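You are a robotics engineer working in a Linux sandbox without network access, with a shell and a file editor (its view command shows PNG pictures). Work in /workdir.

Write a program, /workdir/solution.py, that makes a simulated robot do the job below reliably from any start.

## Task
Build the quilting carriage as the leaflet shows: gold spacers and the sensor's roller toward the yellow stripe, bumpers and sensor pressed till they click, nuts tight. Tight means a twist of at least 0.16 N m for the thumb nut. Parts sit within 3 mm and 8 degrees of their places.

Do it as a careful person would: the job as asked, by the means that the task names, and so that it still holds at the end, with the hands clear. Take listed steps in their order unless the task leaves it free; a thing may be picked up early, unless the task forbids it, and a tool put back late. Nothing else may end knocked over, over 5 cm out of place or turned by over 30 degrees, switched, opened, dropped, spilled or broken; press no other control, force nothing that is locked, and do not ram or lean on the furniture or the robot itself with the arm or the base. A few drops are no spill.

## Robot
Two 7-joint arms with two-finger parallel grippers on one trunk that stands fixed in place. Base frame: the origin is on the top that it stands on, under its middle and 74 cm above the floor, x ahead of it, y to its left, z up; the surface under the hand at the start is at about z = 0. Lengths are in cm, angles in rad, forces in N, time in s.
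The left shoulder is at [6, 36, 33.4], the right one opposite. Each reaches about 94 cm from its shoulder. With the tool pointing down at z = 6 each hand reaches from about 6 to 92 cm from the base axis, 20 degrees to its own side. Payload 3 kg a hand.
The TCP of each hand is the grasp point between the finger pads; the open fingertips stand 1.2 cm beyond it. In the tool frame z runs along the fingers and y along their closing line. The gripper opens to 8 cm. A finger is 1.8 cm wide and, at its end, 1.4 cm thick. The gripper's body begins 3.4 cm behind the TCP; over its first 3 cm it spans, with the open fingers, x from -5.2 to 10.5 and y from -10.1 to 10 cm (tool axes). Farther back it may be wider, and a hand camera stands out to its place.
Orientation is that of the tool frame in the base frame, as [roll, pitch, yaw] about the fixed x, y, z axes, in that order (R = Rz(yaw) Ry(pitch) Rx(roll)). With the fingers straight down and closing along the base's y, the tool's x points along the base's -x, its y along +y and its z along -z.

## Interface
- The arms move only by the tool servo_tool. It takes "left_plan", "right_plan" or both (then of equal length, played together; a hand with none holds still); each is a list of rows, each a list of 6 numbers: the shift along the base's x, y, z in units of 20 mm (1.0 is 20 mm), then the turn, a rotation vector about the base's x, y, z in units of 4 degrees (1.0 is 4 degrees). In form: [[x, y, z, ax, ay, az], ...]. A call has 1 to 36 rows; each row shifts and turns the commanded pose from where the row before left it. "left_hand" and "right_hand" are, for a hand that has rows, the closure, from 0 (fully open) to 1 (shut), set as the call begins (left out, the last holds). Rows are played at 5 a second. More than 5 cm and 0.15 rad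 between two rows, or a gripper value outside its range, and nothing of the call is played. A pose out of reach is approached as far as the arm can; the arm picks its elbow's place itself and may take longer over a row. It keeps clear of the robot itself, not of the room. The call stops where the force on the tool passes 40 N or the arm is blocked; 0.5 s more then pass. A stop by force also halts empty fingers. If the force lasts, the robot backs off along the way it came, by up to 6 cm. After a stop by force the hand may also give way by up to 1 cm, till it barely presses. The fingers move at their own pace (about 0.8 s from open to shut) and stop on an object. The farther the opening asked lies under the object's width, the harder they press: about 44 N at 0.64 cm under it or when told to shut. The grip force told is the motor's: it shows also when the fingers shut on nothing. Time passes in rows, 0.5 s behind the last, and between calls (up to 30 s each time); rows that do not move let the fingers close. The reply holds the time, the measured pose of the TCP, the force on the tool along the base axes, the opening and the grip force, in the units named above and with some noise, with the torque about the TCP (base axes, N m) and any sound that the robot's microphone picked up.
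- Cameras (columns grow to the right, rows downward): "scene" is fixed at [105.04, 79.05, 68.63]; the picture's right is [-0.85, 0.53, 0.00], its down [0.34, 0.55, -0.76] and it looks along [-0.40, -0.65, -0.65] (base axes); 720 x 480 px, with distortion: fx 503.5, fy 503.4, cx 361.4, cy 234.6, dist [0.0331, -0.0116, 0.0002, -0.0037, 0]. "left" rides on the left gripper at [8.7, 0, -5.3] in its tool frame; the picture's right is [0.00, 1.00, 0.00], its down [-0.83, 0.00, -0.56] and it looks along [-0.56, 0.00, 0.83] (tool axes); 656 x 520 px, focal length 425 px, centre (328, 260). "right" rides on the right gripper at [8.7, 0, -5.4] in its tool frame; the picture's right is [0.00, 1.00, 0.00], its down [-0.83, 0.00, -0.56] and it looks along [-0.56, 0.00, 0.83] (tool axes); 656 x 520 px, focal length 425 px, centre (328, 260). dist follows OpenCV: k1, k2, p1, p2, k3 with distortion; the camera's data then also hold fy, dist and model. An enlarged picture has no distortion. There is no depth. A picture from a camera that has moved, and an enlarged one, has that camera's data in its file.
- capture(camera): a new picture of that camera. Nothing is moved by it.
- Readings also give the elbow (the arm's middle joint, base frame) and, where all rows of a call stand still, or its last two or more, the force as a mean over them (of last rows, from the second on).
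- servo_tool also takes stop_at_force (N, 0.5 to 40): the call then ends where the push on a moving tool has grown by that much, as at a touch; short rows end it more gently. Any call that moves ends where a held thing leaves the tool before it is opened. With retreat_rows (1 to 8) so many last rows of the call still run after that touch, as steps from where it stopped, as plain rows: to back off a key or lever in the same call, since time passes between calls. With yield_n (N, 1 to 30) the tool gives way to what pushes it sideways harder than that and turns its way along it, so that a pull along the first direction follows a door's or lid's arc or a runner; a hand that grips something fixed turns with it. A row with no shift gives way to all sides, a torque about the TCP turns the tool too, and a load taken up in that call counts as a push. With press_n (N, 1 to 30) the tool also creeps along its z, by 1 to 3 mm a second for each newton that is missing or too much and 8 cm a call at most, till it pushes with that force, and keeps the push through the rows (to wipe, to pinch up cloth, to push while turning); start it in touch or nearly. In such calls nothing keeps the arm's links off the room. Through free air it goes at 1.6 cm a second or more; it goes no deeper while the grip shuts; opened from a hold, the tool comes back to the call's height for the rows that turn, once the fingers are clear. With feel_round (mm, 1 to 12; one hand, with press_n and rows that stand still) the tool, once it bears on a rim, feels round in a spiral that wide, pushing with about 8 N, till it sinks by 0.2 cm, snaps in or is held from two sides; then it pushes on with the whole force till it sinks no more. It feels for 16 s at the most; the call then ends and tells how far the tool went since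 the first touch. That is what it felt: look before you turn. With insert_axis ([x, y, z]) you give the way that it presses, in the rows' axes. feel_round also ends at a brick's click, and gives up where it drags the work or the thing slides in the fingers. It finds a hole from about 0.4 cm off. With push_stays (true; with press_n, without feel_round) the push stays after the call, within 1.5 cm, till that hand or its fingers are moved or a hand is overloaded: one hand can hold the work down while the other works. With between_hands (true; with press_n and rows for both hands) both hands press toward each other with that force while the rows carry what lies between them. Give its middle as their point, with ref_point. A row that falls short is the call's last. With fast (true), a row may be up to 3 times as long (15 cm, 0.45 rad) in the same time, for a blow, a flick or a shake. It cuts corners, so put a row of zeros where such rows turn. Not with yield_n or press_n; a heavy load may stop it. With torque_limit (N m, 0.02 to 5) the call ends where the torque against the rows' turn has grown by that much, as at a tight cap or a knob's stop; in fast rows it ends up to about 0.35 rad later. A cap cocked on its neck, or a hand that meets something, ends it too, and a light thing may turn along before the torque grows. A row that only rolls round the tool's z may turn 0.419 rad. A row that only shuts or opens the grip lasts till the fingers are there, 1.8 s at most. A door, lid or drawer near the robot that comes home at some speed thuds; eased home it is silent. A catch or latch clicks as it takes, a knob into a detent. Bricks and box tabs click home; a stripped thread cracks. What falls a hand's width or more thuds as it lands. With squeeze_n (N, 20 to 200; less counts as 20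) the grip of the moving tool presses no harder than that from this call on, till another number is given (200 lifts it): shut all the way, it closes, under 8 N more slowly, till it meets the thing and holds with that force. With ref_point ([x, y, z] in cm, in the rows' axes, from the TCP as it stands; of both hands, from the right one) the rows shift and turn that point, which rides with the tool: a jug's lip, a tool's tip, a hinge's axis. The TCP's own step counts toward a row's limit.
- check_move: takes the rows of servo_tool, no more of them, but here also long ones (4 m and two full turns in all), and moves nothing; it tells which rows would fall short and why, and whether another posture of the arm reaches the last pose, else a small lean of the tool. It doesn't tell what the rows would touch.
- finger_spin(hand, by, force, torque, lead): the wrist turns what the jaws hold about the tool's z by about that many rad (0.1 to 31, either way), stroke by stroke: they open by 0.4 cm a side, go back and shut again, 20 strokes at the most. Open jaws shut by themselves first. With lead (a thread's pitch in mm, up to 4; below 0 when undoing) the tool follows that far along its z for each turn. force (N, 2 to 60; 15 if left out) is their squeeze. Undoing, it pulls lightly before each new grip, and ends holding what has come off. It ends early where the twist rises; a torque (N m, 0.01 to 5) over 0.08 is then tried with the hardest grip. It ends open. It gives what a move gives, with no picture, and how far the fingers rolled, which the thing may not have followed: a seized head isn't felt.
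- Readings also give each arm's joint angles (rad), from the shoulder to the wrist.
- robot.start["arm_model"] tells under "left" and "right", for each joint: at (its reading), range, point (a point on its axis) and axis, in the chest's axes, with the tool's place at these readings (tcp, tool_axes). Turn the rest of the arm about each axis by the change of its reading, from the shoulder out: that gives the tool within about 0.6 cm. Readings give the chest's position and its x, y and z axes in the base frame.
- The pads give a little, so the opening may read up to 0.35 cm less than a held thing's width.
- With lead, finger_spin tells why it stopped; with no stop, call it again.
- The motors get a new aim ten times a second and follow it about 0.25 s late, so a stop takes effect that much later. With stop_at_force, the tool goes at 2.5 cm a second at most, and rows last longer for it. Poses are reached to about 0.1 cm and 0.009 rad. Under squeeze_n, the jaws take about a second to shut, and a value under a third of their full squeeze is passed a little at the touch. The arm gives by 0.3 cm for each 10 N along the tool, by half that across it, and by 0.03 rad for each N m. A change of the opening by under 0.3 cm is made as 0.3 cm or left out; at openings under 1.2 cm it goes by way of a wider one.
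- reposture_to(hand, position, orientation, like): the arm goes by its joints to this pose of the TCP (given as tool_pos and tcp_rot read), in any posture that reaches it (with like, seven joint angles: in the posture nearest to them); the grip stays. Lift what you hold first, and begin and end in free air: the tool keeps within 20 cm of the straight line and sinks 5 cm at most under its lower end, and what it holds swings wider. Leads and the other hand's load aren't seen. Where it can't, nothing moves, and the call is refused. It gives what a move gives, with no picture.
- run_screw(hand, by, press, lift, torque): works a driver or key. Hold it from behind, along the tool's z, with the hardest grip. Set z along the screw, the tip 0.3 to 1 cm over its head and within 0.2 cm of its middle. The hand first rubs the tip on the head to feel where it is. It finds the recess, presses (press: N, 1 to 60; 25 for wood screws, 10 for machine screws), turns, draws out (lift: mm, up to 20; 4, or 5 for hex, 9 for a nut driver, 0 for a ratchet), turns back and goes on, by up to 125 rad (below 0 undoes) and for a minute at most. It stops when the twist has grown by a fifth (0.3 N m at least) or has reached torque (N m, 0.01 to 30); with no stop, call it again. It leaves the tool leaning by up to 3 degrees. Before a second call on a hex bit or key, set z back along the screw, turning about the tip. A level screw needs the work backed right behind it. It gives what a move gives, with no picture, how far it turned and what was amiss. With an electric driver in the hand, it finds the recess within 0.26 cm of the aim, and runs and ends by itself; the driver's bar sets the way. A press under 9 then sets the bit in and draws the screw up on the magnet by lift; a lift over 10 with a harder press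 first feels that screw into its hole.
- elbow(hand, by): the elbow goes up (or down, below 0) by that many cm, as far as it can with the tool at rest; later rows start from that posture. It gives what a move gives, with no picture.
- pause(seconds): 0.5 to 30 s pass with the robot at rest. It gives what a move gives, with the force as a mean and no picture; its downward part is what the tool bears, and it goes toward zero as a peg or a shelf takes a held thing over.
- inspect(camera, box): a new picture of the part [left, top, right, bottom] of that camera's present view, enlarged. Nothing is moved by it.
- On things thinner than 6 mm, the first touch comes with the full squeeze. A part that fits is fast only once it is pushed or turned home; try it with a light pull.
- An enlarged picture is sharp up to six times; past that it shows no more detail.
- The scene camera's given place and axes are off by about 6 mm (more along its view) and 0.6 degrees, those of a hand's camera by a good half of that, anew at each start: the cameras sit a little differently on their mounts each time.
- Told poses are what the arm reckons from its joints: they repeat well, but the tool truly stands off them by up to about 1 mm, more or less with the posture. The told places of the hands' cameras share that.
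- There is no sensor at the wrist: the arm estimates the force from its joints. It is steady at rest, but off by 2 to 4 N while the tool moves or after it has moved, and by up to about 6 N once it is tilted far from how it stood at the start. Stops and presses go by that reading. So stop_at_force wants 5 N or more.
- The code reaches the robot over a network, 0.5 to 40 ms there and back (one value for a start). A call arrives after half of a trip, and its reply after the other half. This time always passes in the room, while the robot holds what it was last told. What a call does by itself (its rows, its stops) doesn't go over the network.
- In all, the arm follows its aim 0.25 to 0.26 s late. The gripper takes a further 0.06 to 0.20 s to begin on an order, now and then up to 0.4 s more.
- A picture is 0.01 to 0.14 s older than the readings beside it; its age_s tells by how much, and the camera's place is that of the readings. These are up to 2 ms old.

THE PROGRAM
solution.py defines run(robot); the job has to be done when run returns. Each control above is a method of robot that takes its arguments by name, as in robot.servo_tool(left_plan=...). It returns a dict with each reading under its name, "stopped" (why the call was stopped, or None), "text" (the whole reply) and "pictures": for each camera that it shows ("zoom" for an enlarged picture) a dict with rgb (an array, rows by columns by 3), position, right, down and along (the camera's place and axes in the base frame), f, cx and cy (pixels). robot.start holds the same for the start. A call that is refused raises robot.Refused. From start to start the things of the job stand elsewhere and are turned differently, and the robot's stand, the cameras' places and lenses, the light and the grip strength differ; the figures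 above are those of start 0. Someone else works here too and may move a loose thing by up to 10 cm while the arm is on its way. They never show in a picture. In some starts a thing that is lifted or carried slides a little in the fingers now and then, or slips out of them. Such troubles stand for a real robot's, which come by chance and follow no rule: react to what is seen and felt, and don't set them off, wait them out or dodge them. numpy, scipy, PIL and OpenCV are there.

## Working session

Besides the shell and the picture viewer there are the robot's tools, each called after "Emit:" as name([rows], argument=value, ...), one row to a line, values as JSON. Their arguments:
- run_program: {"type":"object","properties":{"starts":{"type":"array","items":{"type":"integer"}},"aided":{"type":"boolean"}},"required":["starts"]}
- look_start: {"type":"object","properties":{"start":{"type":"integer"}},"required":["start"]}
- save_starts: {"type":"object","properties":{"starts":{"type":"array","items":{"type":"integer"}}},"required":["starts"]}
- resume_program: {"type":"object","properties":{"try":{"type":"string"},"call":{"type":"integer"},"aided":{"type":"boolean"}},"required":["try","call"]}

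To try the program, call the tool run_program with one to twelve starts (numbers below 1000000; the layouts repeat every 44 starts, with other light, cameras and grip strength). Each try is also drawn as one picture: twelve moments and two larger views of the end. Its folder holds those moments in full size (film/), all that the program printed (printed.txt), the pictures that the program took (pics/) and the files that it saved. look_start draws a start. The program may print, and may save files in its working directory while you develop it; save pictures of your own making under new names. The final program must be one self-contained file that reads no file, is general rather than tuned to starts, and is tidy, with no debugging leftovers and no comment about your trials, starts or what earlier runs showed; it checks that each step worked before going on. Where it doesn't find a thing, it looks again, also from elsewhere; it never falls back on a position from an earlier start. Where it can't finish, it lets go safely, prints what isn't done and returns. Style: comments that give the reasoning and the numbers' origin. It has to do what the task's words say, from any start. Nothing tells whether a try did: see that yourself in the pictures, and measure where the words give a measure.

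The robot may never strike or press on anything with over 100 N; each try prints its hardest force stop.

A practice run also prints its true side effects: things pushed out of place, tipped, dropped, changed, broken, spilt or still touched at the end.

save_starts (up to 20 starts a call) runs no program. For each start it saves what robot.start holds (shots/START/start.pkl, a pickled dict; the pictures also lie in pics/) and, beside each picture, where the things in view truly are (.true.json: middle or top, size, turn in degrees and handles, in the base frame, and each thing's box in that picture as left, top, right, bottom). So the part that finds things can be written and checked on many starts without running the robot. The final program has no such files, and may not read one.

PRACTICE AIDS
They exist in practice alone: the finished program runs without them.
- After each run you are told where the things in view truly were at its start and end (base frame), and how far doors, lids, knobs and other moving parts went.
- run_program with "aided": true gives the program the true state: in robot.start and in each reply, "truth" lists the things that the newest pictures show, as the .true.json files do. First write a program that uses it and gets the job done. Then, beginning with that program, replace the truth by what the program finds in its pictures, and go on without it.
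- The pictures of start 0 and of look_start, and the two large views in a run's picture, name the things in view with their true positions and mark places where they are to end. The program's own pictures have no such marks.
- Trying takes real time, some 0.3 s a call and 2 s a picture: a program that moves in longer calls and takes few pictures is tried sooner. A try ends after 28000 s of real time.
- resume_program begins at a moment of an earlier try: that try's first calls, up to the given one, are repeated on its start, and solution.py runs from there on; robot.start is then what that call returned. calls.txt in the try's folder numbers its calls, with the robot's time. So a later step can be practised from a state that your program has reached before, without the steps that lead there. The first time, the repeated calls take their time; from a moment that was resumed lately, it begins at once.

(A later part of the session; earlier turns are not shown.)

View /workdir/runs/042_start301/film.png

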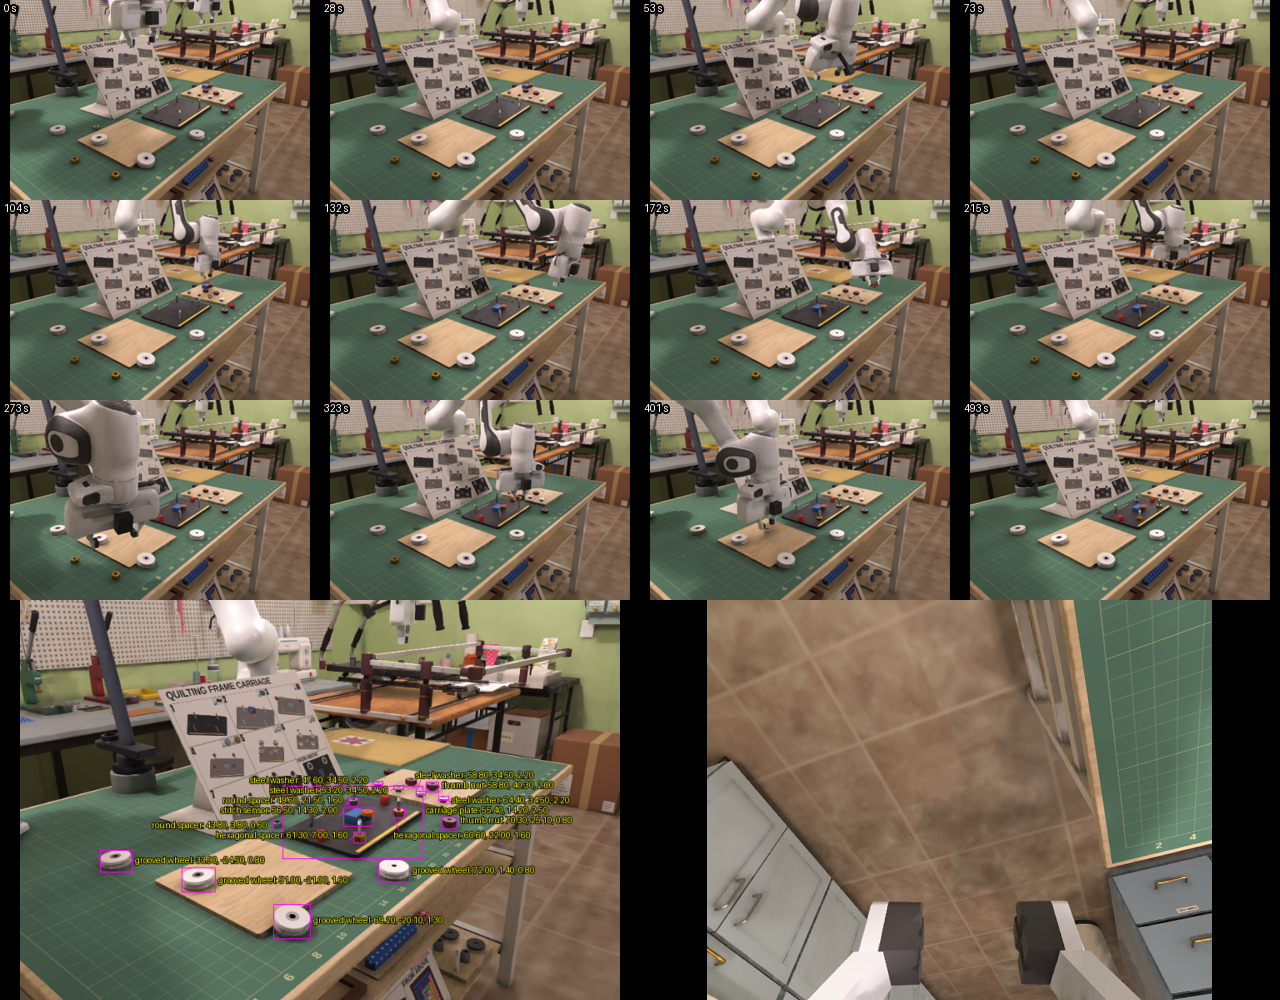

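```bash
cd /workdir && md5sum solution.py /tmp/final_v2.py && wc -l src/*.py && cat src/f_world.py
```

```text
98feaed6b1e24e169544514057f80033  solution.py
98feaed6b1e24e169544514057f80033  /tmp/final_v2.py
    84 src/a_head.py
    17 src/a_log.py
   250 src/b_shapes.py
   162 src/c_view.py
    90 src/d_colour.py
   295 src/e_arm.py
   244 src/f_world.py
   112 src/g_survey.py
   169 src/h_locate.py
   323 src/i_plan.py
   196 src/k_build.py
   501 src/l_job.py
    23 src/x_block.py
    33 src/x_collect.py
    51 src/x_drop.py
    31 src/x_drop2.py
    12 src/x_elbow.py
    77 src/x_exp.py
    28 src/x_exp2.py
    34 src/x_full.py
    26 src/x_nut.py
    18 src/x_probe.py
    47 src/x_reach.py
    38 src/x_rec.py
    39 src/x_second.py
    32 src/x_sensor.py
    33 src/x_shape.py
    43 src/x_twist.py
  3008 total
# ---------------------------------------------------------------- what is on the table

def box_points(x, y, z, step):
    """Points on a box's faces, no more than `step` apart."""
    axes = [np.linspace(a, b, int(np.ceil((b - a) / step)) + 1) for a, b in (x, y, z)]
    grid = np.stack(np.meshgrid(*axes, indexing="ij"), -1).reshape(-1, 3)
    return grid[((grid == grid.min(0)) | (grid == grid.max(0))).any(1)]


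# A finger is 1.8 cm wide, 1.4 cm thick at the end and thicker farther back.
FINGER = np.vstack([box_points((-0.9, 0.9), (0, 1.4), (-1.0, TIP - 0.03), 0.6),
                    box_points((-1.1, 1.1), (0.7, 2.6), (-3.4, -1.6), 1.1)])


def finger_points(gap):
    """Both fingers in the tool frame."""
    finger = FINGER + [0, gap / 2, 0]
    return np.vstack([finger, finger * [1, -1, 1]])


# The hand's underside, as measured by touch: body, back, camera, wrist.
HAND_POINTS = np.vstack([box_points((-3.2, 3.2), (-10.2, 10.2), (-3.4, -3.4), 1.3),
                         box_points((-5.3, -5.3), (-10.2, 10.2), (-9, -4.4), 1.6),
                         box_points((3.2, 3.2), (-10.2, 10.2), (-9, -5), 2.1),
                         box_points((4.6, 9.8), (-4, 4), (-5.0, -5.0), 1.35),
                         box_points((10.6, 10.6), (-4, 4), (-9, -6), 1.6),
                         np.c_[regular(5.6, 12), np.full(12, -12)], np.c_[regular(5.6, 12), np.full(12, -18)]])
LINK_RADII = np.array([6.5, 6.5, 7, 8, 9, 8, 7.5, 7, 6, 5, 5.5])    # round Arm.balls; the elbow is the thickest

# The leaflet is an A3 sheet that leans back at 60 degrees; its frame lies in the middle of its lower edge.
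LEAFLET_HALF, LEAFLET_TOP, LEAFLET_DEPTH, LEAFLET_FOOT = 21.0, 26.0, 15.0, 19.0
LEAFLET_FACE = np.array([np.sin(np.pi / 3), 0, np.cos(np.pi / 3)])


class Slab:
    """A board or the plate."""

    def __init__(self, pose, half, top):
        self.pose, self.half, self.top = pose, np.array(half), top

    def outside(self, points):
        """How far points lie outside its outline; below 0 inside."""
        over = np.abs((np.asarray(points)[..., :2] - self.pose.p[:2]) @ self.pose.R[:2, :2]) - self.half
        return np.linalg.norm(np.maximum(over, 0), axis=-1) + np.minimum(over.max(-1), 0)


class Part:
    """A loose part: first only a spot of its colour, later a measured pose."""

    def __init__(self, kind, pose, score=1.0, doubtful=False, located=False):
        self.kind, self.pose, self.score = kind, pose, score
        self.doubtful, self.located = doubtful, located

    @property
    def level(self):
        return self.located and self.pose.tilt < 4

    @property
    def mountable(self):
        """Whether it can go onto the plate from how it lies."""
        return self.located and self.pose.tilt < (SENSOR_RESTS + 10 if self.kind is SENSOR else 4)

    def posts(self):
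        """Upright cylinders (x, y, radius, top) that cover it."""
        kind, pose = self.kind, self.pose
        if not self.located:
            return [[*pose.p[:2], kind.radius + 0.3, pose.p[2] + kind.above + 0.6]]
        hull = pose(kind.shape.hull)
        if kind is SENSOR:
            box, roller = hull[kind.shape.hull[:, 0] < 1.48], hull[kind.shape.hull[:, 0] > 1.48]
            return [[*pose(at)[:2], r, piece[:, 2].max()]
                    for at, r, piece in (([0, -1, 0], 1.9, box), ([0, 1, 0], 1.9, box), ([2.6, 0, 0], 1.1, roller))]
        return [[*pose.p[:2], np.linalg.norm(hull[:, :2] - pose.p[:2], axis=1).max(), hull[:, 2].max()]]


class World:
    def __init__(self, plate):
        self.plate = Slab(plate, PLATE_HALF, PLATE_TOP)
        self.boards = []                            # the holder board and the tray
        self.leaflet = plate @ Pose([-15, 0, 0])    # nearer than it can stand, till it has been seen
        self.parts = []                             # loose ones
        self.fitted = []                            # those on the plate
        self.bumps = []                             # posts for unknown things that the fingers have met
        self.chart = self.bare = self.cloth = None  # maps of the open mat and of the quilt

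    @property
    def slabs(self):
        return self.boards + [self.plate]

    def on_plate(self, xy, z):
        return self.plate.pose([*xy, z])

    def move_plate(self, pose):
        for part in self.fitted:
            part.pose = pose @ self.plate.pose.inverse() @ part.pose
        self.plate.pose = pose

    def loose(self, kind):
        """How many parts of a kind are not yet fitted."""
        return kind.count - sum(part.kind is kind for part in self.fitted)

    def add(self, part):
        """Lists a part in the place of earlier signs of it."""
        self.parts = [other for other in self.parts if other.kind is not part.kind
                      or flat_distance(other.pose.p, part.pose.p) > 1.4] + [part]

    def hidden(self, points, eye):
        """Which points the fitted parts hide from an eye."""
        hidden = np.zeros(len(points), bool)
        for part in self.fitted:
            if flat_distance(points.T, part.pose.p).min() < 7:
                hidden |= part.kind.shape.hides(part.pose.local(points), part.pose.local(eye))
        return hidden

    def screened(self, point, eye):
        """The hidden share of a 2 cm disc round a point."""
        return self.hidden(point + np.c_[regular(1.0, 8), np.zeros(8)], eye).mean()

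    def way_out(self, part):
        """The level shift that takes a part from under the fitted parts that overhang it."""
        shift = np.zeros(3)
        for x, y, r, top in self.fitted_posts():
            away = (part.pose.p - [x, y, 0]) * [1, 1, 0]
            overlap = r + part.posts()[0][2] + 0.1 - np.linalg.norm(away)
            if top > part.pose.p[2] + 1.2 and overlap > np.linalg.norm(shift):
                shift = overlap * unit(away)
        return shift

    def floors_near(self, point, reach, kind):
        """The levels that the lowest point of a part within `reach` of a point may rest on."""
        outside = [(slab.outside(point), slab.top) for slab in self.slabs]
        levels = {top for distance, top in outside if distance < reach}
        if all(distance > -reach for distance, _ in outside):
            levels.add(0.0)
        if kind is WASHER and any(flat_distance(point, peg) < reach for peg in self.pegs()):
            levels.add(PEG_TOP)
        levels |= {round(top, 2) for x, y, r, top in self.fitted_posts()
                   if flat_distance(point, (x, y)) < r + reach - kind.radius}
        if kind is NUT and any(flat_distance(point, self.on_plate(at, 0)) < reach for at in STUDS):
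            levels.add(STUD_TOP - NUT_START)
        if kind.shoulder < kind.below:    # its stem or pegs may stand in holes
            levels |= {top + kind.shoulder - kind.below for top in levels if top >= PLATE_TOP}
        return sorted(levels)

    def patch(self, box, margin):
        """The corners of a rectangle on the plate with a margin, in short pieces."""
        x0, x1, y0, y1 = np.add(box, (-margin, margin, -margin, margin))
        cuts = np.linspace(y0, y1, 12)
        return [self.plate.pose(np.c_[rectangle(x0, x1, a, b), [PLATE_TOP] * 4]) for a, b in zip(cuts, cuts[1:])]

    def pegs(self):
        return [self.boards[0].pose([*at, PEG_TOP]) for at in PEGS] if self.boards else []

    def fitted_posts(self):
        return [post for part in self.fitted for post in part.posts()]

    def posts(self, ignore=()):
        studs = [[*self.on_plate(at, 0)[:2], 0.45, STUD_TOP] for at in STUDS]
        pegs = [[*peg[:2], 0.65, PEG_TOP + 0.3] for peg in self.pegs()
                if all(flat_distance(peg, part.pose.p) > 1 for part in ignore)]
        parts = [part for part in self.parts + self.fitted if part not in ignore and not part.doubtful]
        return np.array(studs + pegs + self.bumps + [post for part in parts for post in part.posts()])

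    def leaflet_sheet(self):
        """The corners of the leaflet's sheet, in tiles."""
        slope = np.array([-LEAFLET_DEPTH, 0, LEAFLET_TOP])
        return [self.leaflet([(a + i) / 4 * slope + [0, (b + j) / 3 * LEAFLET_HALF, 0] for i in (0, 1) for j in (0, 1)])
                for a in range(4) for b in range(-3, 3)]

    def leaflet_room(self, points):
        q = self.leaflet.local(points)
        return np.maximum.reduce([q @ LEAFLET_FACE, np.abs(q[..., 1]) - LEAFLET_HALF,
                                  q[..., 2] - LEAFLET_TOP, -LEAFLET_FOOT - q[..., 0]])

    def link_room(self, balls):
        """The least room between the leaflet's sheet and an arm's balls (..., n, 3)."""
        q, slope = self.leaflet.local(balls), np.array([-LEAFLET_DEPTH, 0, LEAFLET_TOP])
        nearest = np.clip(q @ slope / (slope @ slope), 0, 1)[..., None] * slope
        nearest[..., 1] = np.clip(q[..., 1], -LEAFLET_HALF, LEAFLET_HALF)
        return (np.linalg.norm(q - nearest, axis=-1) - LINK_RADII).min(-1)

    def room(self, points, posts, side=0.15):
        """The least room that points (..., n, 3) have over or beside the things on the table.

        Things count as solid down to the table, so room here means room all the way up too.
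        `side` is the doubt about where their sides are.
        """
        z = points[..., 2]
        room = self.leaflet_room(points) - 0.8
        for slab in self.slabs:
            room = np.minimum(room, np.maximum(slab.outside(points) - side, z - slab.top))
        low, high = points.reshape(-1, 3).min(0), points.reshape(-1, 3).max(0)
        for x, y, r, top in posts:
            if top > low[2] - 2 and low[0] - r - 2 < x < high[0] + r + 2 and low[1] - r - 2 < y < high[1] + r + 2:
                beside = np.hypot(points[..., 0] - x, points[..., 1] - y) - r - side
                room = np.minimum(room, np.maximum(beside, z - top - 0.1))
        return room.min(-1)

    def hand_room(self, arm, stance, posts):
        """The room round the hand's body, the camera and the arm."""
        hand, links = stance.pose(HAND_POINTS), arm.links(stance)
        if self.cloth is not None:
            cells = np.clip(self.chart.cell(hand), 0, np.array(self.cloth.shape) - 1)
            hand[:, 2] -= 1.0 * self.cloth[cells[:, 0], cells[:, 1]]    # the quilt is under 1 cm thick
        return min(self.room(hand, posts, side=0.7), hand[:, 2].min(), links[0, 2] - LINK_RADII[0] - 3,
                   self.link_room(links) - arm.berth - 0.5)    # the elbow is seldom quite on top

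    def passable(self, arm, stances):
        """Whether the links keep off the leaflet on a way, in the postures that the arm will truly take."""
        room = self.link_room(arm.sweep(stances))
        log("     sweep", arm.side, room.min().round(1), room[0].round(1), room[-1].round(1)) if room.min() < 2 else 0
        return room.min() > min(arm.berth, room[0] - 0.1)

    def route(self, arm, goal, carried=(), down=0.0):
        """Stances that take the hand to a goal: up, across and down, as low as is clear. None if there are none.

        The arm must be able to go on `down` from there.
        """
        start, posts, fingers = arm.stance, self.posts(ignore=carried), finger_points(arm.gap)
        if carried:    # a box that holds any of the parts
            fingers = np.vstack([fingers, box_points((-2.4, 2.4), (-2.4, 2.4), (0, 2.3), 1.2)])

        def margin(stance):
            """The room beyond what travel wants: 1 cm round the hand and 0.5 cm round the fingers."""
            return min(arm.slack(stance) + 0.3, self.hand_room(arm, stance, posts) - min(1.0, stance.p[2] / 10),
                       self.room(stance.pose(fingers), posts) - 0.5)

        # At 9 cm a held part clears the finished stacks, which are 5.8 cm high.
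        near = flat_distance(start.p, goal.p) < 3 and np.hypot(goal.yaw - start.yaw, goal.lean - start.lean) < 25
        for height in (0, 9, 14, 20, 28, 36)[0 if near else 1:]:
            a, b = start.at_height(max(start.p[2], height)), goal.at_height(max(goal.p[2], height))
            if arm.slack(b) < -0.3:
                break
            # Beside the leaflet the ends of the way are tight at any height; the rest need not be roomier than they.
            needed = max(-0.9, min(0, margin(a) - 0.05, margin(b) - 0.05)) if height > 9 else 0
            middle = a.toward(b, 0.5)
            out, ahead = unit((middle.p - arm.shoulder) * [1, 1, 0]), 10 * self.leaflet.R[:, 0]
            for way in ([], [middle.shifted(14 * out)], [middle.shifted(-8 * out)],
                        [a.shifted(ahead)], [b.shifted(ahead)], [a.shifted(ahead), b.shifted(ahead)]):
                path = [a] + way + [b, goal]
                clear = all(margin(step) > needed for step in steps_along(path[:-1], 2.5, 15)[:-1])
                if clear and self.passable(arm, path + [goal.shifted(-down * UP)]) and arm.can_follow(path):
                    return path
        return None
```

```bash
cd /workdir && cat src/i_plan.py && cat runs/042_start301/printed.txt
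```

```text
# ---------------------------------------------------------------- planning grips and places

LEANS = (-33, -25, -15, 0, 15, 30, 42, 51)    # beyond these the camera or the hand's back meets the table
OVER_FLOOR = 0.16          # under the fingertips; the arm's height is good to about 1 mm
DEEPEST = 1.0              # a part's middle may lie this far beyond the TCP and still be on the pads
FLAT_DEPTH = TIP + 0.05    # a washer that lies flat is planned for from here; the fingertips then feel for the floor
SETTLES = 20               # let go within this of level, a part falls level; the first to topple is a nut, at about 35
TOPPLES = 106              # up to here it stays on its side; a nut that leans farther falls on its head
# How far beyond the TCP a level part is held: the fingertips must clear what it is to be seated on.
DEPTHS = {SENSOR: 0.62, BUMPER: 0.58, GOLD: 0.86, ROUND: 0.86, WHEEL: 0.66, WASHER: 0.9, NUT: 0.6}
STEM_TIP = np.array([0, 0, -BUMPER.below])


class Grip:
    """A way to hold a part: the stance, the opening to come down with, and the part's pose in the tool frame.

    A rough grip is not square to the part, which turns as the fingers close. It serves to get a part into the open.
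    """

    def __init__(self, arm, part, stance, width, opening, room, rough):
        self.arm, self.part, self.stance = arm, part, stance
        self.width, self.opening, self.room, self.rough = width, opening, room, rough
        self.origin = part.pose
        self.held = stance.pose.inverse() @ part.pose

    def pitch(self, lean=0.0):
        """How far the part's axis tips toward the heading when the hand leans by `lean`."""
        axis = Stance(UP, 0, lean).R @ self.held.axis
        pitch = np.degrees(np.arctan2(axis[0], axis[2]))
        return wrap(2 * pitch) / 2 if self.part.kind.two_sided else pitch

    def tilt(self, lean=0.0):
        tilt = Pose(R=Stance(UP, 0, lean).R @ self.held.R).tilt
        return min(tilt, 180 - tilt) if self.part.kind.two_sided else tilt


class Landing:
    """Where a held part is to be let go: the stance, the part's pose once it has settled, and perhaps a hole."""

    def __init__(self, stance, rest, hole=None):
        self.stance, self.rest, self.hole = stance, rest, hole


class Slot:
    """A place for a part: its seat on the plate, and the stud's tip or the holes by which it is sighted."""

    def __init__(self, kind, at, seat):
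        self.kind, self.at, self.seat = kind, at, seat
        self.on_stud = kind not in (SENSOR, BUMPER)
        self.entry = STUD_TOP if self.on_stud else PLATE_TOP
        marks = {SENSOR: holes_shape(0.34, SENSOR_HOLES), BUMPER: holes_shape(0.44), WASHER: STACK, NUT: STACK}
        self.mark = marks.get(kind, STUD)

    def pose(self, world):
        return world.plate.pose @ Pose([*self.at, self.seat + self.kind.shoulder])

    def __str__(self):
        return f"{self.kind.name} at ({self.at[0]:g}, {self.at[1]:g}) on the plate"


def leaflet_order():
    """The leaflet's steps. Each seat is the top of the part below: 1.2, 1.6 and 0.3 cm thick."""
    slots = [Slot(SENSOR, (0, 0), PLATE_TOP)] + [Slot(BUMPER, at, PLATE_TOP) for at in BUMPER_HOLES]
    slots += [Slot(GOLD if at[0] > 0 else ROUND, at, PLATE_TOP) for at in STUDS]
    return slots + [Slot(kind, at, seat) for kind, seat in ((WHEEL, 2.2), (WASHER, 3.8), (NUT, 4.15)) for at in STUDS]


def stance_room(world, arm, stance, gaps, posts):
    """The least room round the fingers (at each gap) and the hand; below 0 if the stance won't do."""
    if arm.slack(stance) < 0.3:
        return -1.0
    fingers = stance.pose(np.vstack([finger_points(gap) for gap in gaps]))
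    room = world.room(fingers, posts, side=0.1)
    return room if room < 0 else min(room, world.hand_room(arm, stance, posts) - 0.15)


def tip_drop(lean):
    """How far the lowest corner of a finger lies under the TCP."""
    return TIP * np.cos(np.radians(lean)) + 0.9 * abs(np.sin(np.radians(lean)))


def square_lines(part):
    """(yaw, width, point between the pads) for each line along which the fingers close squarely on a part."""
    kind, pose = part.kind, part.pose
    if kind is SENSOR:    # by its ends, or by its faces if it stands on an end
        side, width = (pose.R[:, 1], kind.width) if abs(pose.R[2, 1]) < 0.5 else (pose.axis, 1.7)
        return [(bearing(side) + turn, width, pose.p) for turn in (-90, 90)]
    if min(pose.tilt, 180 - pose.tilt) < 5:
        return [(pose.yaw + turn, kind.width, pose.p) for turn in range(0, 360, kind.period or 15)]
    yaw = bearing(pose.axis)
    # A bumper is taken high on its head, so that leaning fingers clear the board when it is stood up.
    lines = [(yaw + turn, 2 * kind.radius, pose(0.4 * UP * (kind is BUMPER))) for turn in (0, 180)]
    if abs(pose.tilt - 90) < 10 and kind is not WASHER:    # on its side, it can also be taken by its ends
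        lines += [(yaw + turn, kind.above + kind.below, pose((kind.above - kind.below) / 2 * UP)) for turn in (90, -90)]
    return lines


def rough_lines(part):
    """The same for any direction, and also a little off the part's middle."""
    lines = []
    for yaw, aside in itertools.product(range(0, 360, 15), (0, -0.35, 0.35, -0.7, 0.7)):
        across = (part.kind.shape.hull @ part.pose.R.T) @ heading(yaw + 90)
        middle = part.pose.p + (across.max() + across.min()) / 2 * heading(yaw + 90) + aside * heading(yaw)
        lines.append((yaw, np.ptp(across), middle))
    # A washer on its rim must not turn flat to the pads: it is too thin to be told from empty fingers.
    return [line for line in lines if part.kind is not WASHER or line[1] > 1.9]


def grips(world, part, arms, leans=LEANS, rough=False):
    """All grips on a part that leave room round the hand, each as deep as the things round it allow."""
    kind, posts, found = part.kind, world.posts(ignore=[part]), []
    # The very tips will do for a washer. They also get a nut from between the stacks, over which the hand has to stay.
    by_tips = kind is WASHER or (kind is NUT and rough and part.pose.tilt > 175)
    lines = rough_lines(part) if rough else square_lines(part)
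    for arm, (yaw, width, middle), lean in itertools.product(arms, lines, leans):
        # A leaning finger reaches lowest with one corner, so the part is taken toward that corner.
        # The sensor stands high enough without that, and has to be pressed in its middle.
        aside = 0 if kind is SENSOR else -0.55 * np.clip(lean / 20, -1, 1)
        depths = sorted({DEPTHS[kind], 0.75, 0.88, DEEPEST})
        if by_tips and abs(lean) <= 15:
            depths.append(FLAT_DEPTH + abs(lean) / 150)    # at a lean of 15 that corner is 1 mm lower
        for depth in depths:
            stance = Stance.placing(np.array([aside, 0, depth]), middle, yaw, lean)
            stance.yaw = arm.unwound(stance.p, yaw)
            if depth < DEPTHS[kind] or stance.p[2] - tip_drop(lean) < OVER_FLOOR - 0.03:
                continue
            rooms = [(stance_room(world, arm, stance, (width, gap), posts), gap) for gap in (width + 1.2, width + 0.6)]
            room, opening = rooms[0] if rooms[0][0] > min(0.15, rooms[1][0] - 0.01) else rooms[1]
            if room > 0.1:
                found.append(Grip(arm, part, stance, width, opening, room, rough))
                break
    return found


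def finger_room(world, grip):
    """How far (cm, up to 1.5) the open fingers stay from other parts and from studs."""
    fingers = grip.stance.pose(finger_points(grip.opening))
    posts = world.posts(ignore=[grip.part])
    beside = np.hypot(fingers[:, None, 0] - posts[:, 0], fingers[:, None, 1] - posts[:, 1]) - posts[:, 2]
    return min(1.5, np.maximum(beside, fingers[:, None, 2] - posts[:, 3]).min())


def effort(arm, stance):
    """A small cost for far turning, for changing arms and for the ends of the reach."""
    slack = arm.slack(stance)
    cramped = 0.3 * max(0, 2.5 - slack) + 0.04 * max(0, 8 - slack)
    return abs(stance.yaw - arm.stance.yaw) / 400 + 0.2 * arm.parked + cramped


def lean_cost(lean):
    return (lean / (33 if lean < 0 else 51)) ** 4


def grip_cost(world, grip):
    """Deep, upright and central grips with room to spare and a free view are the best."""
    shallow = 3 * (grip.held.p[2] - DEPTHS[grip.part.kind])
    tight = 0.4 * (grip.opening - grip.width < 1) - 0.5 * finger_room(world, grip) - 2 * min(grip.room, 0.15)
    askew = abs(grip.held.p[0]) + grip.width / 2 if grip.rough else 0
    blind = world.screened(grip.origin.p, grip.stance.pose(CAMERA_AT) + 5 * UP)
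    return effort(grip.arm, grip.stance) + lean_cost(grip.stance.lean) + shallow + tight + askew + blind


def stances_over(world, grip, point, leans, yaws, in_part=(0, 0, 0)):
    """(stance, room) for each way to bring a point of the held part to a point of the world."""
    posts, arm, found = world.posts(ignore=[grip.part]), grip.arm, []
    for yaw, lean in itertools.product(yaws, leans):
        stance = Stance.placing(grip.held(in_part), point, yaw, lean)
        stance.yaw = arm.unwound(stance.p, yaw)
        found.append((stance, stance_room(world, arm, stance, (grip.width + 0.9,), posts)))
    return [(stance, room) for stance, room in found if room > 0.08]


def release_height(grip, slot):
    """The TCP's height for letting go. The fingertips stop 1.5 mm over the seat; a washer slides down the rest."""
    return max(slot.seat + slot.kind.shoulder + grip.held.p[2] + 0.03, slot.seat + TIP + 0.15)


def mounting_stances(world, grip, slot):
    """The stances for seating a held part, the best first."""
    arm, seated = grip.arm, slot.pose(world)
    if slot.kind is SENSOR:
        yaws = [seated.yaw - Pose(R=Stance(UP, 0).R @ grip.held.R).yaw]
    else:
        yaws = grip.stance.yaw + np.arange(0, 360, 15)
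    # Tried a little high, since the fingers do come close to the plate and to the parts below.
    raised = release_height(grip, slot) + 0.2 - (seated.p[2] + grip.held.p[2])
    options = [(stance, room) for stance, room in stances_over(world, grip, seated.p + raised * UP, (0,), yaws)
               if arm.slack(stance.at_height(10)) > 0.3]

    def cost(option):
        stance, room = option
        twist = stance.yaw - arm.middle_yaw(stance.p)
        # A nut is to get a long first stroke, clockwise.
        wound = abs(twist - 70) / 100 if slot.kind is NUT else abs(twist) / 600
        return abs(stance.yaw - grip.stance.yaw) / 400 - min(room, 0.4) + wound

    return [stance for stance, _ in sorted(options, key=cost)]


def mounting_plans(world, part, slot, arms):
    """Grips along a part's axis by which it goes onto the plate; they have no landing."""
    point = slot.pose(world).p
    arms = [arm for arm in arms if arm.slack(Stance(point + UP, arm.middle_yaw(point))) > 0]
    leans = (0,) if part.level else (part.pose.tilt, -part.pose.tilt)
    for grip in sorted(grips(world, part, arms, leans), key=lambda grip: grip_cost(world, grip)):
        deep = grip.held.p[2] < DEPTHS[part.kind] + 0.2 or part.kind is WASHER
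        if deep and grip.tilt() < 5 and mounting_stances(world, grip, slot):
            yield grip, None


def hole_landing(world, grip):
    """Stands a held bumper in a spare hole of the holder board, in which it rights itself from 20 degrees."""
    options = []
    for at in HOLDER_HOLES:
        hole = world.boards[0].pose([*at, HOLDER_TOP])
        others = world.posts(ignore=[grip.part])
        if (np.hypot(*(others[:, :2] - hole[:2]).T) - others[:, 2]).min() < 1.5:
            continue
        leans = [lean for lean in range(-38, 40, 4) if grip.tilt(lean) < 16]
        for stance, room in stances_over(world, grip, hole - 0.4 * UP, leans, range(0, 360, 15), STEM_TIP):
            cost = grip.tilt(stance.lean) / 15 - 2 * min(room, 0.6) + effort(grip.arm, stance)
            options.append((cost, len(options), Landing(stance, Pose(hole + BUMPER.shoulder * UP), hole)))
    return min(options)[2] if options else None


def standing_plans(world, part, arms):
    """Ways to stand a lying bumper up: taken with the hand leaning far one way, put in with it leaning the other."""
    leans = [lean for lean in (51, 46, 41, 30, 15) if part.pose.tilt - lean < 52]
    steep = [grip for grip in grips(world, part, arms, leans) if grip.tilt(-38) < 16 or grip.tilt(0) < 40]
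    steep.sort(key=lambda grip: grip.tilt(-33) / 15 - 2 * min(grip.room, 0.3) + effort(grip.arm, grip.stance))
    for grip in steep:
        landing = hole_landing(world, grip)
        if landing:
            yield grip, landing


def free_spots(world, part, arm, lean):
    """Flat, bare places on the mat or the tray within an arm's reach: the roomiest and handiest first, 5 cm apart."""
    points = world.chart.points(0)[::4, ::4].reshape(-1, 3)
    on_tray = -world.boards[1].outside(points)
    on_mat = np.minimum.reduce([world.bare[::4, ::4].ravel() - 2] + [slab.outside(points) for slab in world.slabs])
    points[on_tray > 0, 2] = TRAY_TOP
    posts = world.posts(ignore=[part])
    others = (np.hypot(points[:, None, 0] - posts[:, 0], points[:, None, 1] - posts[:, 1]) - posts[:, 2]).min(1)
    radius = np.minimum.reduce([np.maximum(on_tray, on_mat), others, world.leaflet_room(points) - 4])
    way = 0.05 * flat_distance(points.T, world.plate.pose.p) + 0.02 * flat_distance(points.T, part.pose.p)
    spots = []
    for k in np.argsort(way - np.minimum(radius, 6.5)):
        point = points[k]
        if radius[k] < part.kind.radius + 2 or any(flat_distance(point, other) <= 5 for other in spots + [part.pose.p]):
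            continue
        yaws = arm.middle_yaw(point) + np.array([-135, -45, 45, 135])
        if any(arm.slack(Stance(point + 5 * UP, yaw, lean)) > 2 for yaw in yaws):
            spots.append(point)
        if len(spots) == 14:
            break
    return spots


def flat_landings(world, grip, lean):
    """Ways to lay a held part in a free place with the hand at a lean."""
    kind, arm = grip.part.kind, grip.arm
    R = Stance(UP, 0, lean).R
    height = max(kind.shape.lowest(R @ grip.held.R) + 0.05, tip_drop(lean) + OVER_FLOOR + (R @ grip.held.p)[2])
    for point in free_spots(world, grip.part, arm, lean):
        options = stances_over(world, grip, point + height * UP, (lean,), range(0, 360, 30))
        options.sort(key=lambda option: abs(option[0].yaw - grip.stance.yaw) / 400 - 3 * min(option[1], 0.3))
        # Once a round part lies level its yaw is of no account.
        for stance, _ in options[:1 if grip.tilt(lean) < SETTLES and not kind.period else None]:
            rest = stance.R @ grip.held.R
            if grip.tilt(lean) < SETTLES:
                rest = turn_z(Pose(R=rest).yaw) @ spin([0, np.radians(SENSOR_RESTS if kind is SENSOR else 0), 0])
            if arm.slack(stance.shifted(5 * UP)) > 0.5:
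                yield Landing(stance, Pose(point + kind.shape.lowest(rest) * UP, rest))


def relaying_plans(world, part, arms, suits, rough=False):
    """Ways to lay a part in a free place, turned toward level as far as two leans of the hand allow."""
    options = []
    for grip in grips(world, part, arms, (-25, 0, 20, 40) if rough else LEANS, rough):
        cost = grip_cost(world, grip)
        for lean in [grip.stance.lean] + ([] if rough else list(range(-34, 52, 5))):
            left = grip.tilt(lean)
            if part.kind is BUMPER:    # it does not stand without a hole, so it is laid on its side
                unrest = abs(left - 90) / 15
            else:
                unrest = left / 15 + 5 * (left > SETTLES) + 5 * (left > TOPPLES)
            options.append((cost + lean_cost(lean) + unrest, len(options), grip, lean))
    tried = set()
    for _, _, grip, lean in sorted(options):
        # Finding landings takes time, so only the best of each family of like options is worked out.
        way = (grip.arm.side, round(lean / 15), round(grip.stance.yaw / 90 if part.level else grip.pitch(lean) / 30))
        if way not in tried and len(tried) < 12:
            tried.add(way)
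            for landing in itertools.islice(flat_landings(world, grip, lean), 60):
                if rough or suits(landing.rest):
                    yield grip, landing
                    break


def plans(world, part, slot, arms):
    """(grip, landing) pairs that bring a part nearer to its slot, the best first. No slot: just out of the way."""
    def next_plans():
        if part.mountable:
            return mounting_plans(world, part, slot, arms)
        return standing_plans(world, part, arms if part.kind is BUMPER else [])

    def suits(rest):
        """Whether the next step could be made from there, with room to spare."""
        actual, part.pose = part.pose, rest
        try:
            last_stop = part.mountable or part.kind is BUMPER
            return not last_stop or any(grip.room > 0.15 for grip, _ in itertools.islice(next_plans(), 3))
        finally:
            part.pose = actual

    if slot is not None:
        yield from next_plans()
        yield from relaying_plans(world, part, arms, suits)
    yield from relaying_plans(world, part, arms, lambda rest: True)
    yield from relaying_plans(world, part, arms, None, rough=True)
fitted: sensor at (0, 0) on the plate
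fitted: bumper at (0, -11.6) on the plate
fitted: bumper at (0, 11.6) on the plate
fitted: gold spacer at (5.5, 7.5) on the plate
fitted: gold spacer at (5.5, -7.5) on the plate
trouble: the fingers cannot get at a round spacer
fitted: round spacer at (-5.5, 7.5) on the plate
trouble: the fingers cannot get at a round spacer
trouble: the fingers cannot get at a round spacer
trouble: no hand camera gets a view of the place
trouble: no hand camera gets a view of the place
trouble: no hand camera gets a view of the place
trouble: no hand camera gets a view of the place
trouble: no hand camera gets a view of the place
trouble: no hand camera gets a view of the place
trouble: no hand camera gets a view of the place
trouble: no hand camera gets a view of the place
not done: round spacer at (-5.5, -7.5) on the plate; wheel at (5.5, 7.5) on the plate; wheel at (5.5, -7.5) on the plate; wheel at (-5.5, 7.5) on the plate; wheel at (-5.5, -7.5) on the plate; washer at (5.5, 7.5) on the plate; washer at (5.5, -7.5) on the plate; washer at (-5.5, 7.5) on the plate; washer at (-5.5, -7.5) on the plate; thumb nut at (5.5, 7.5) on the plate; thumb nut at (5.5, -7.5) on the plate; thumb nut at (-5.5, 7.5) on the plate; thumb nut at (-5.5, -7.5) on the plate
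```

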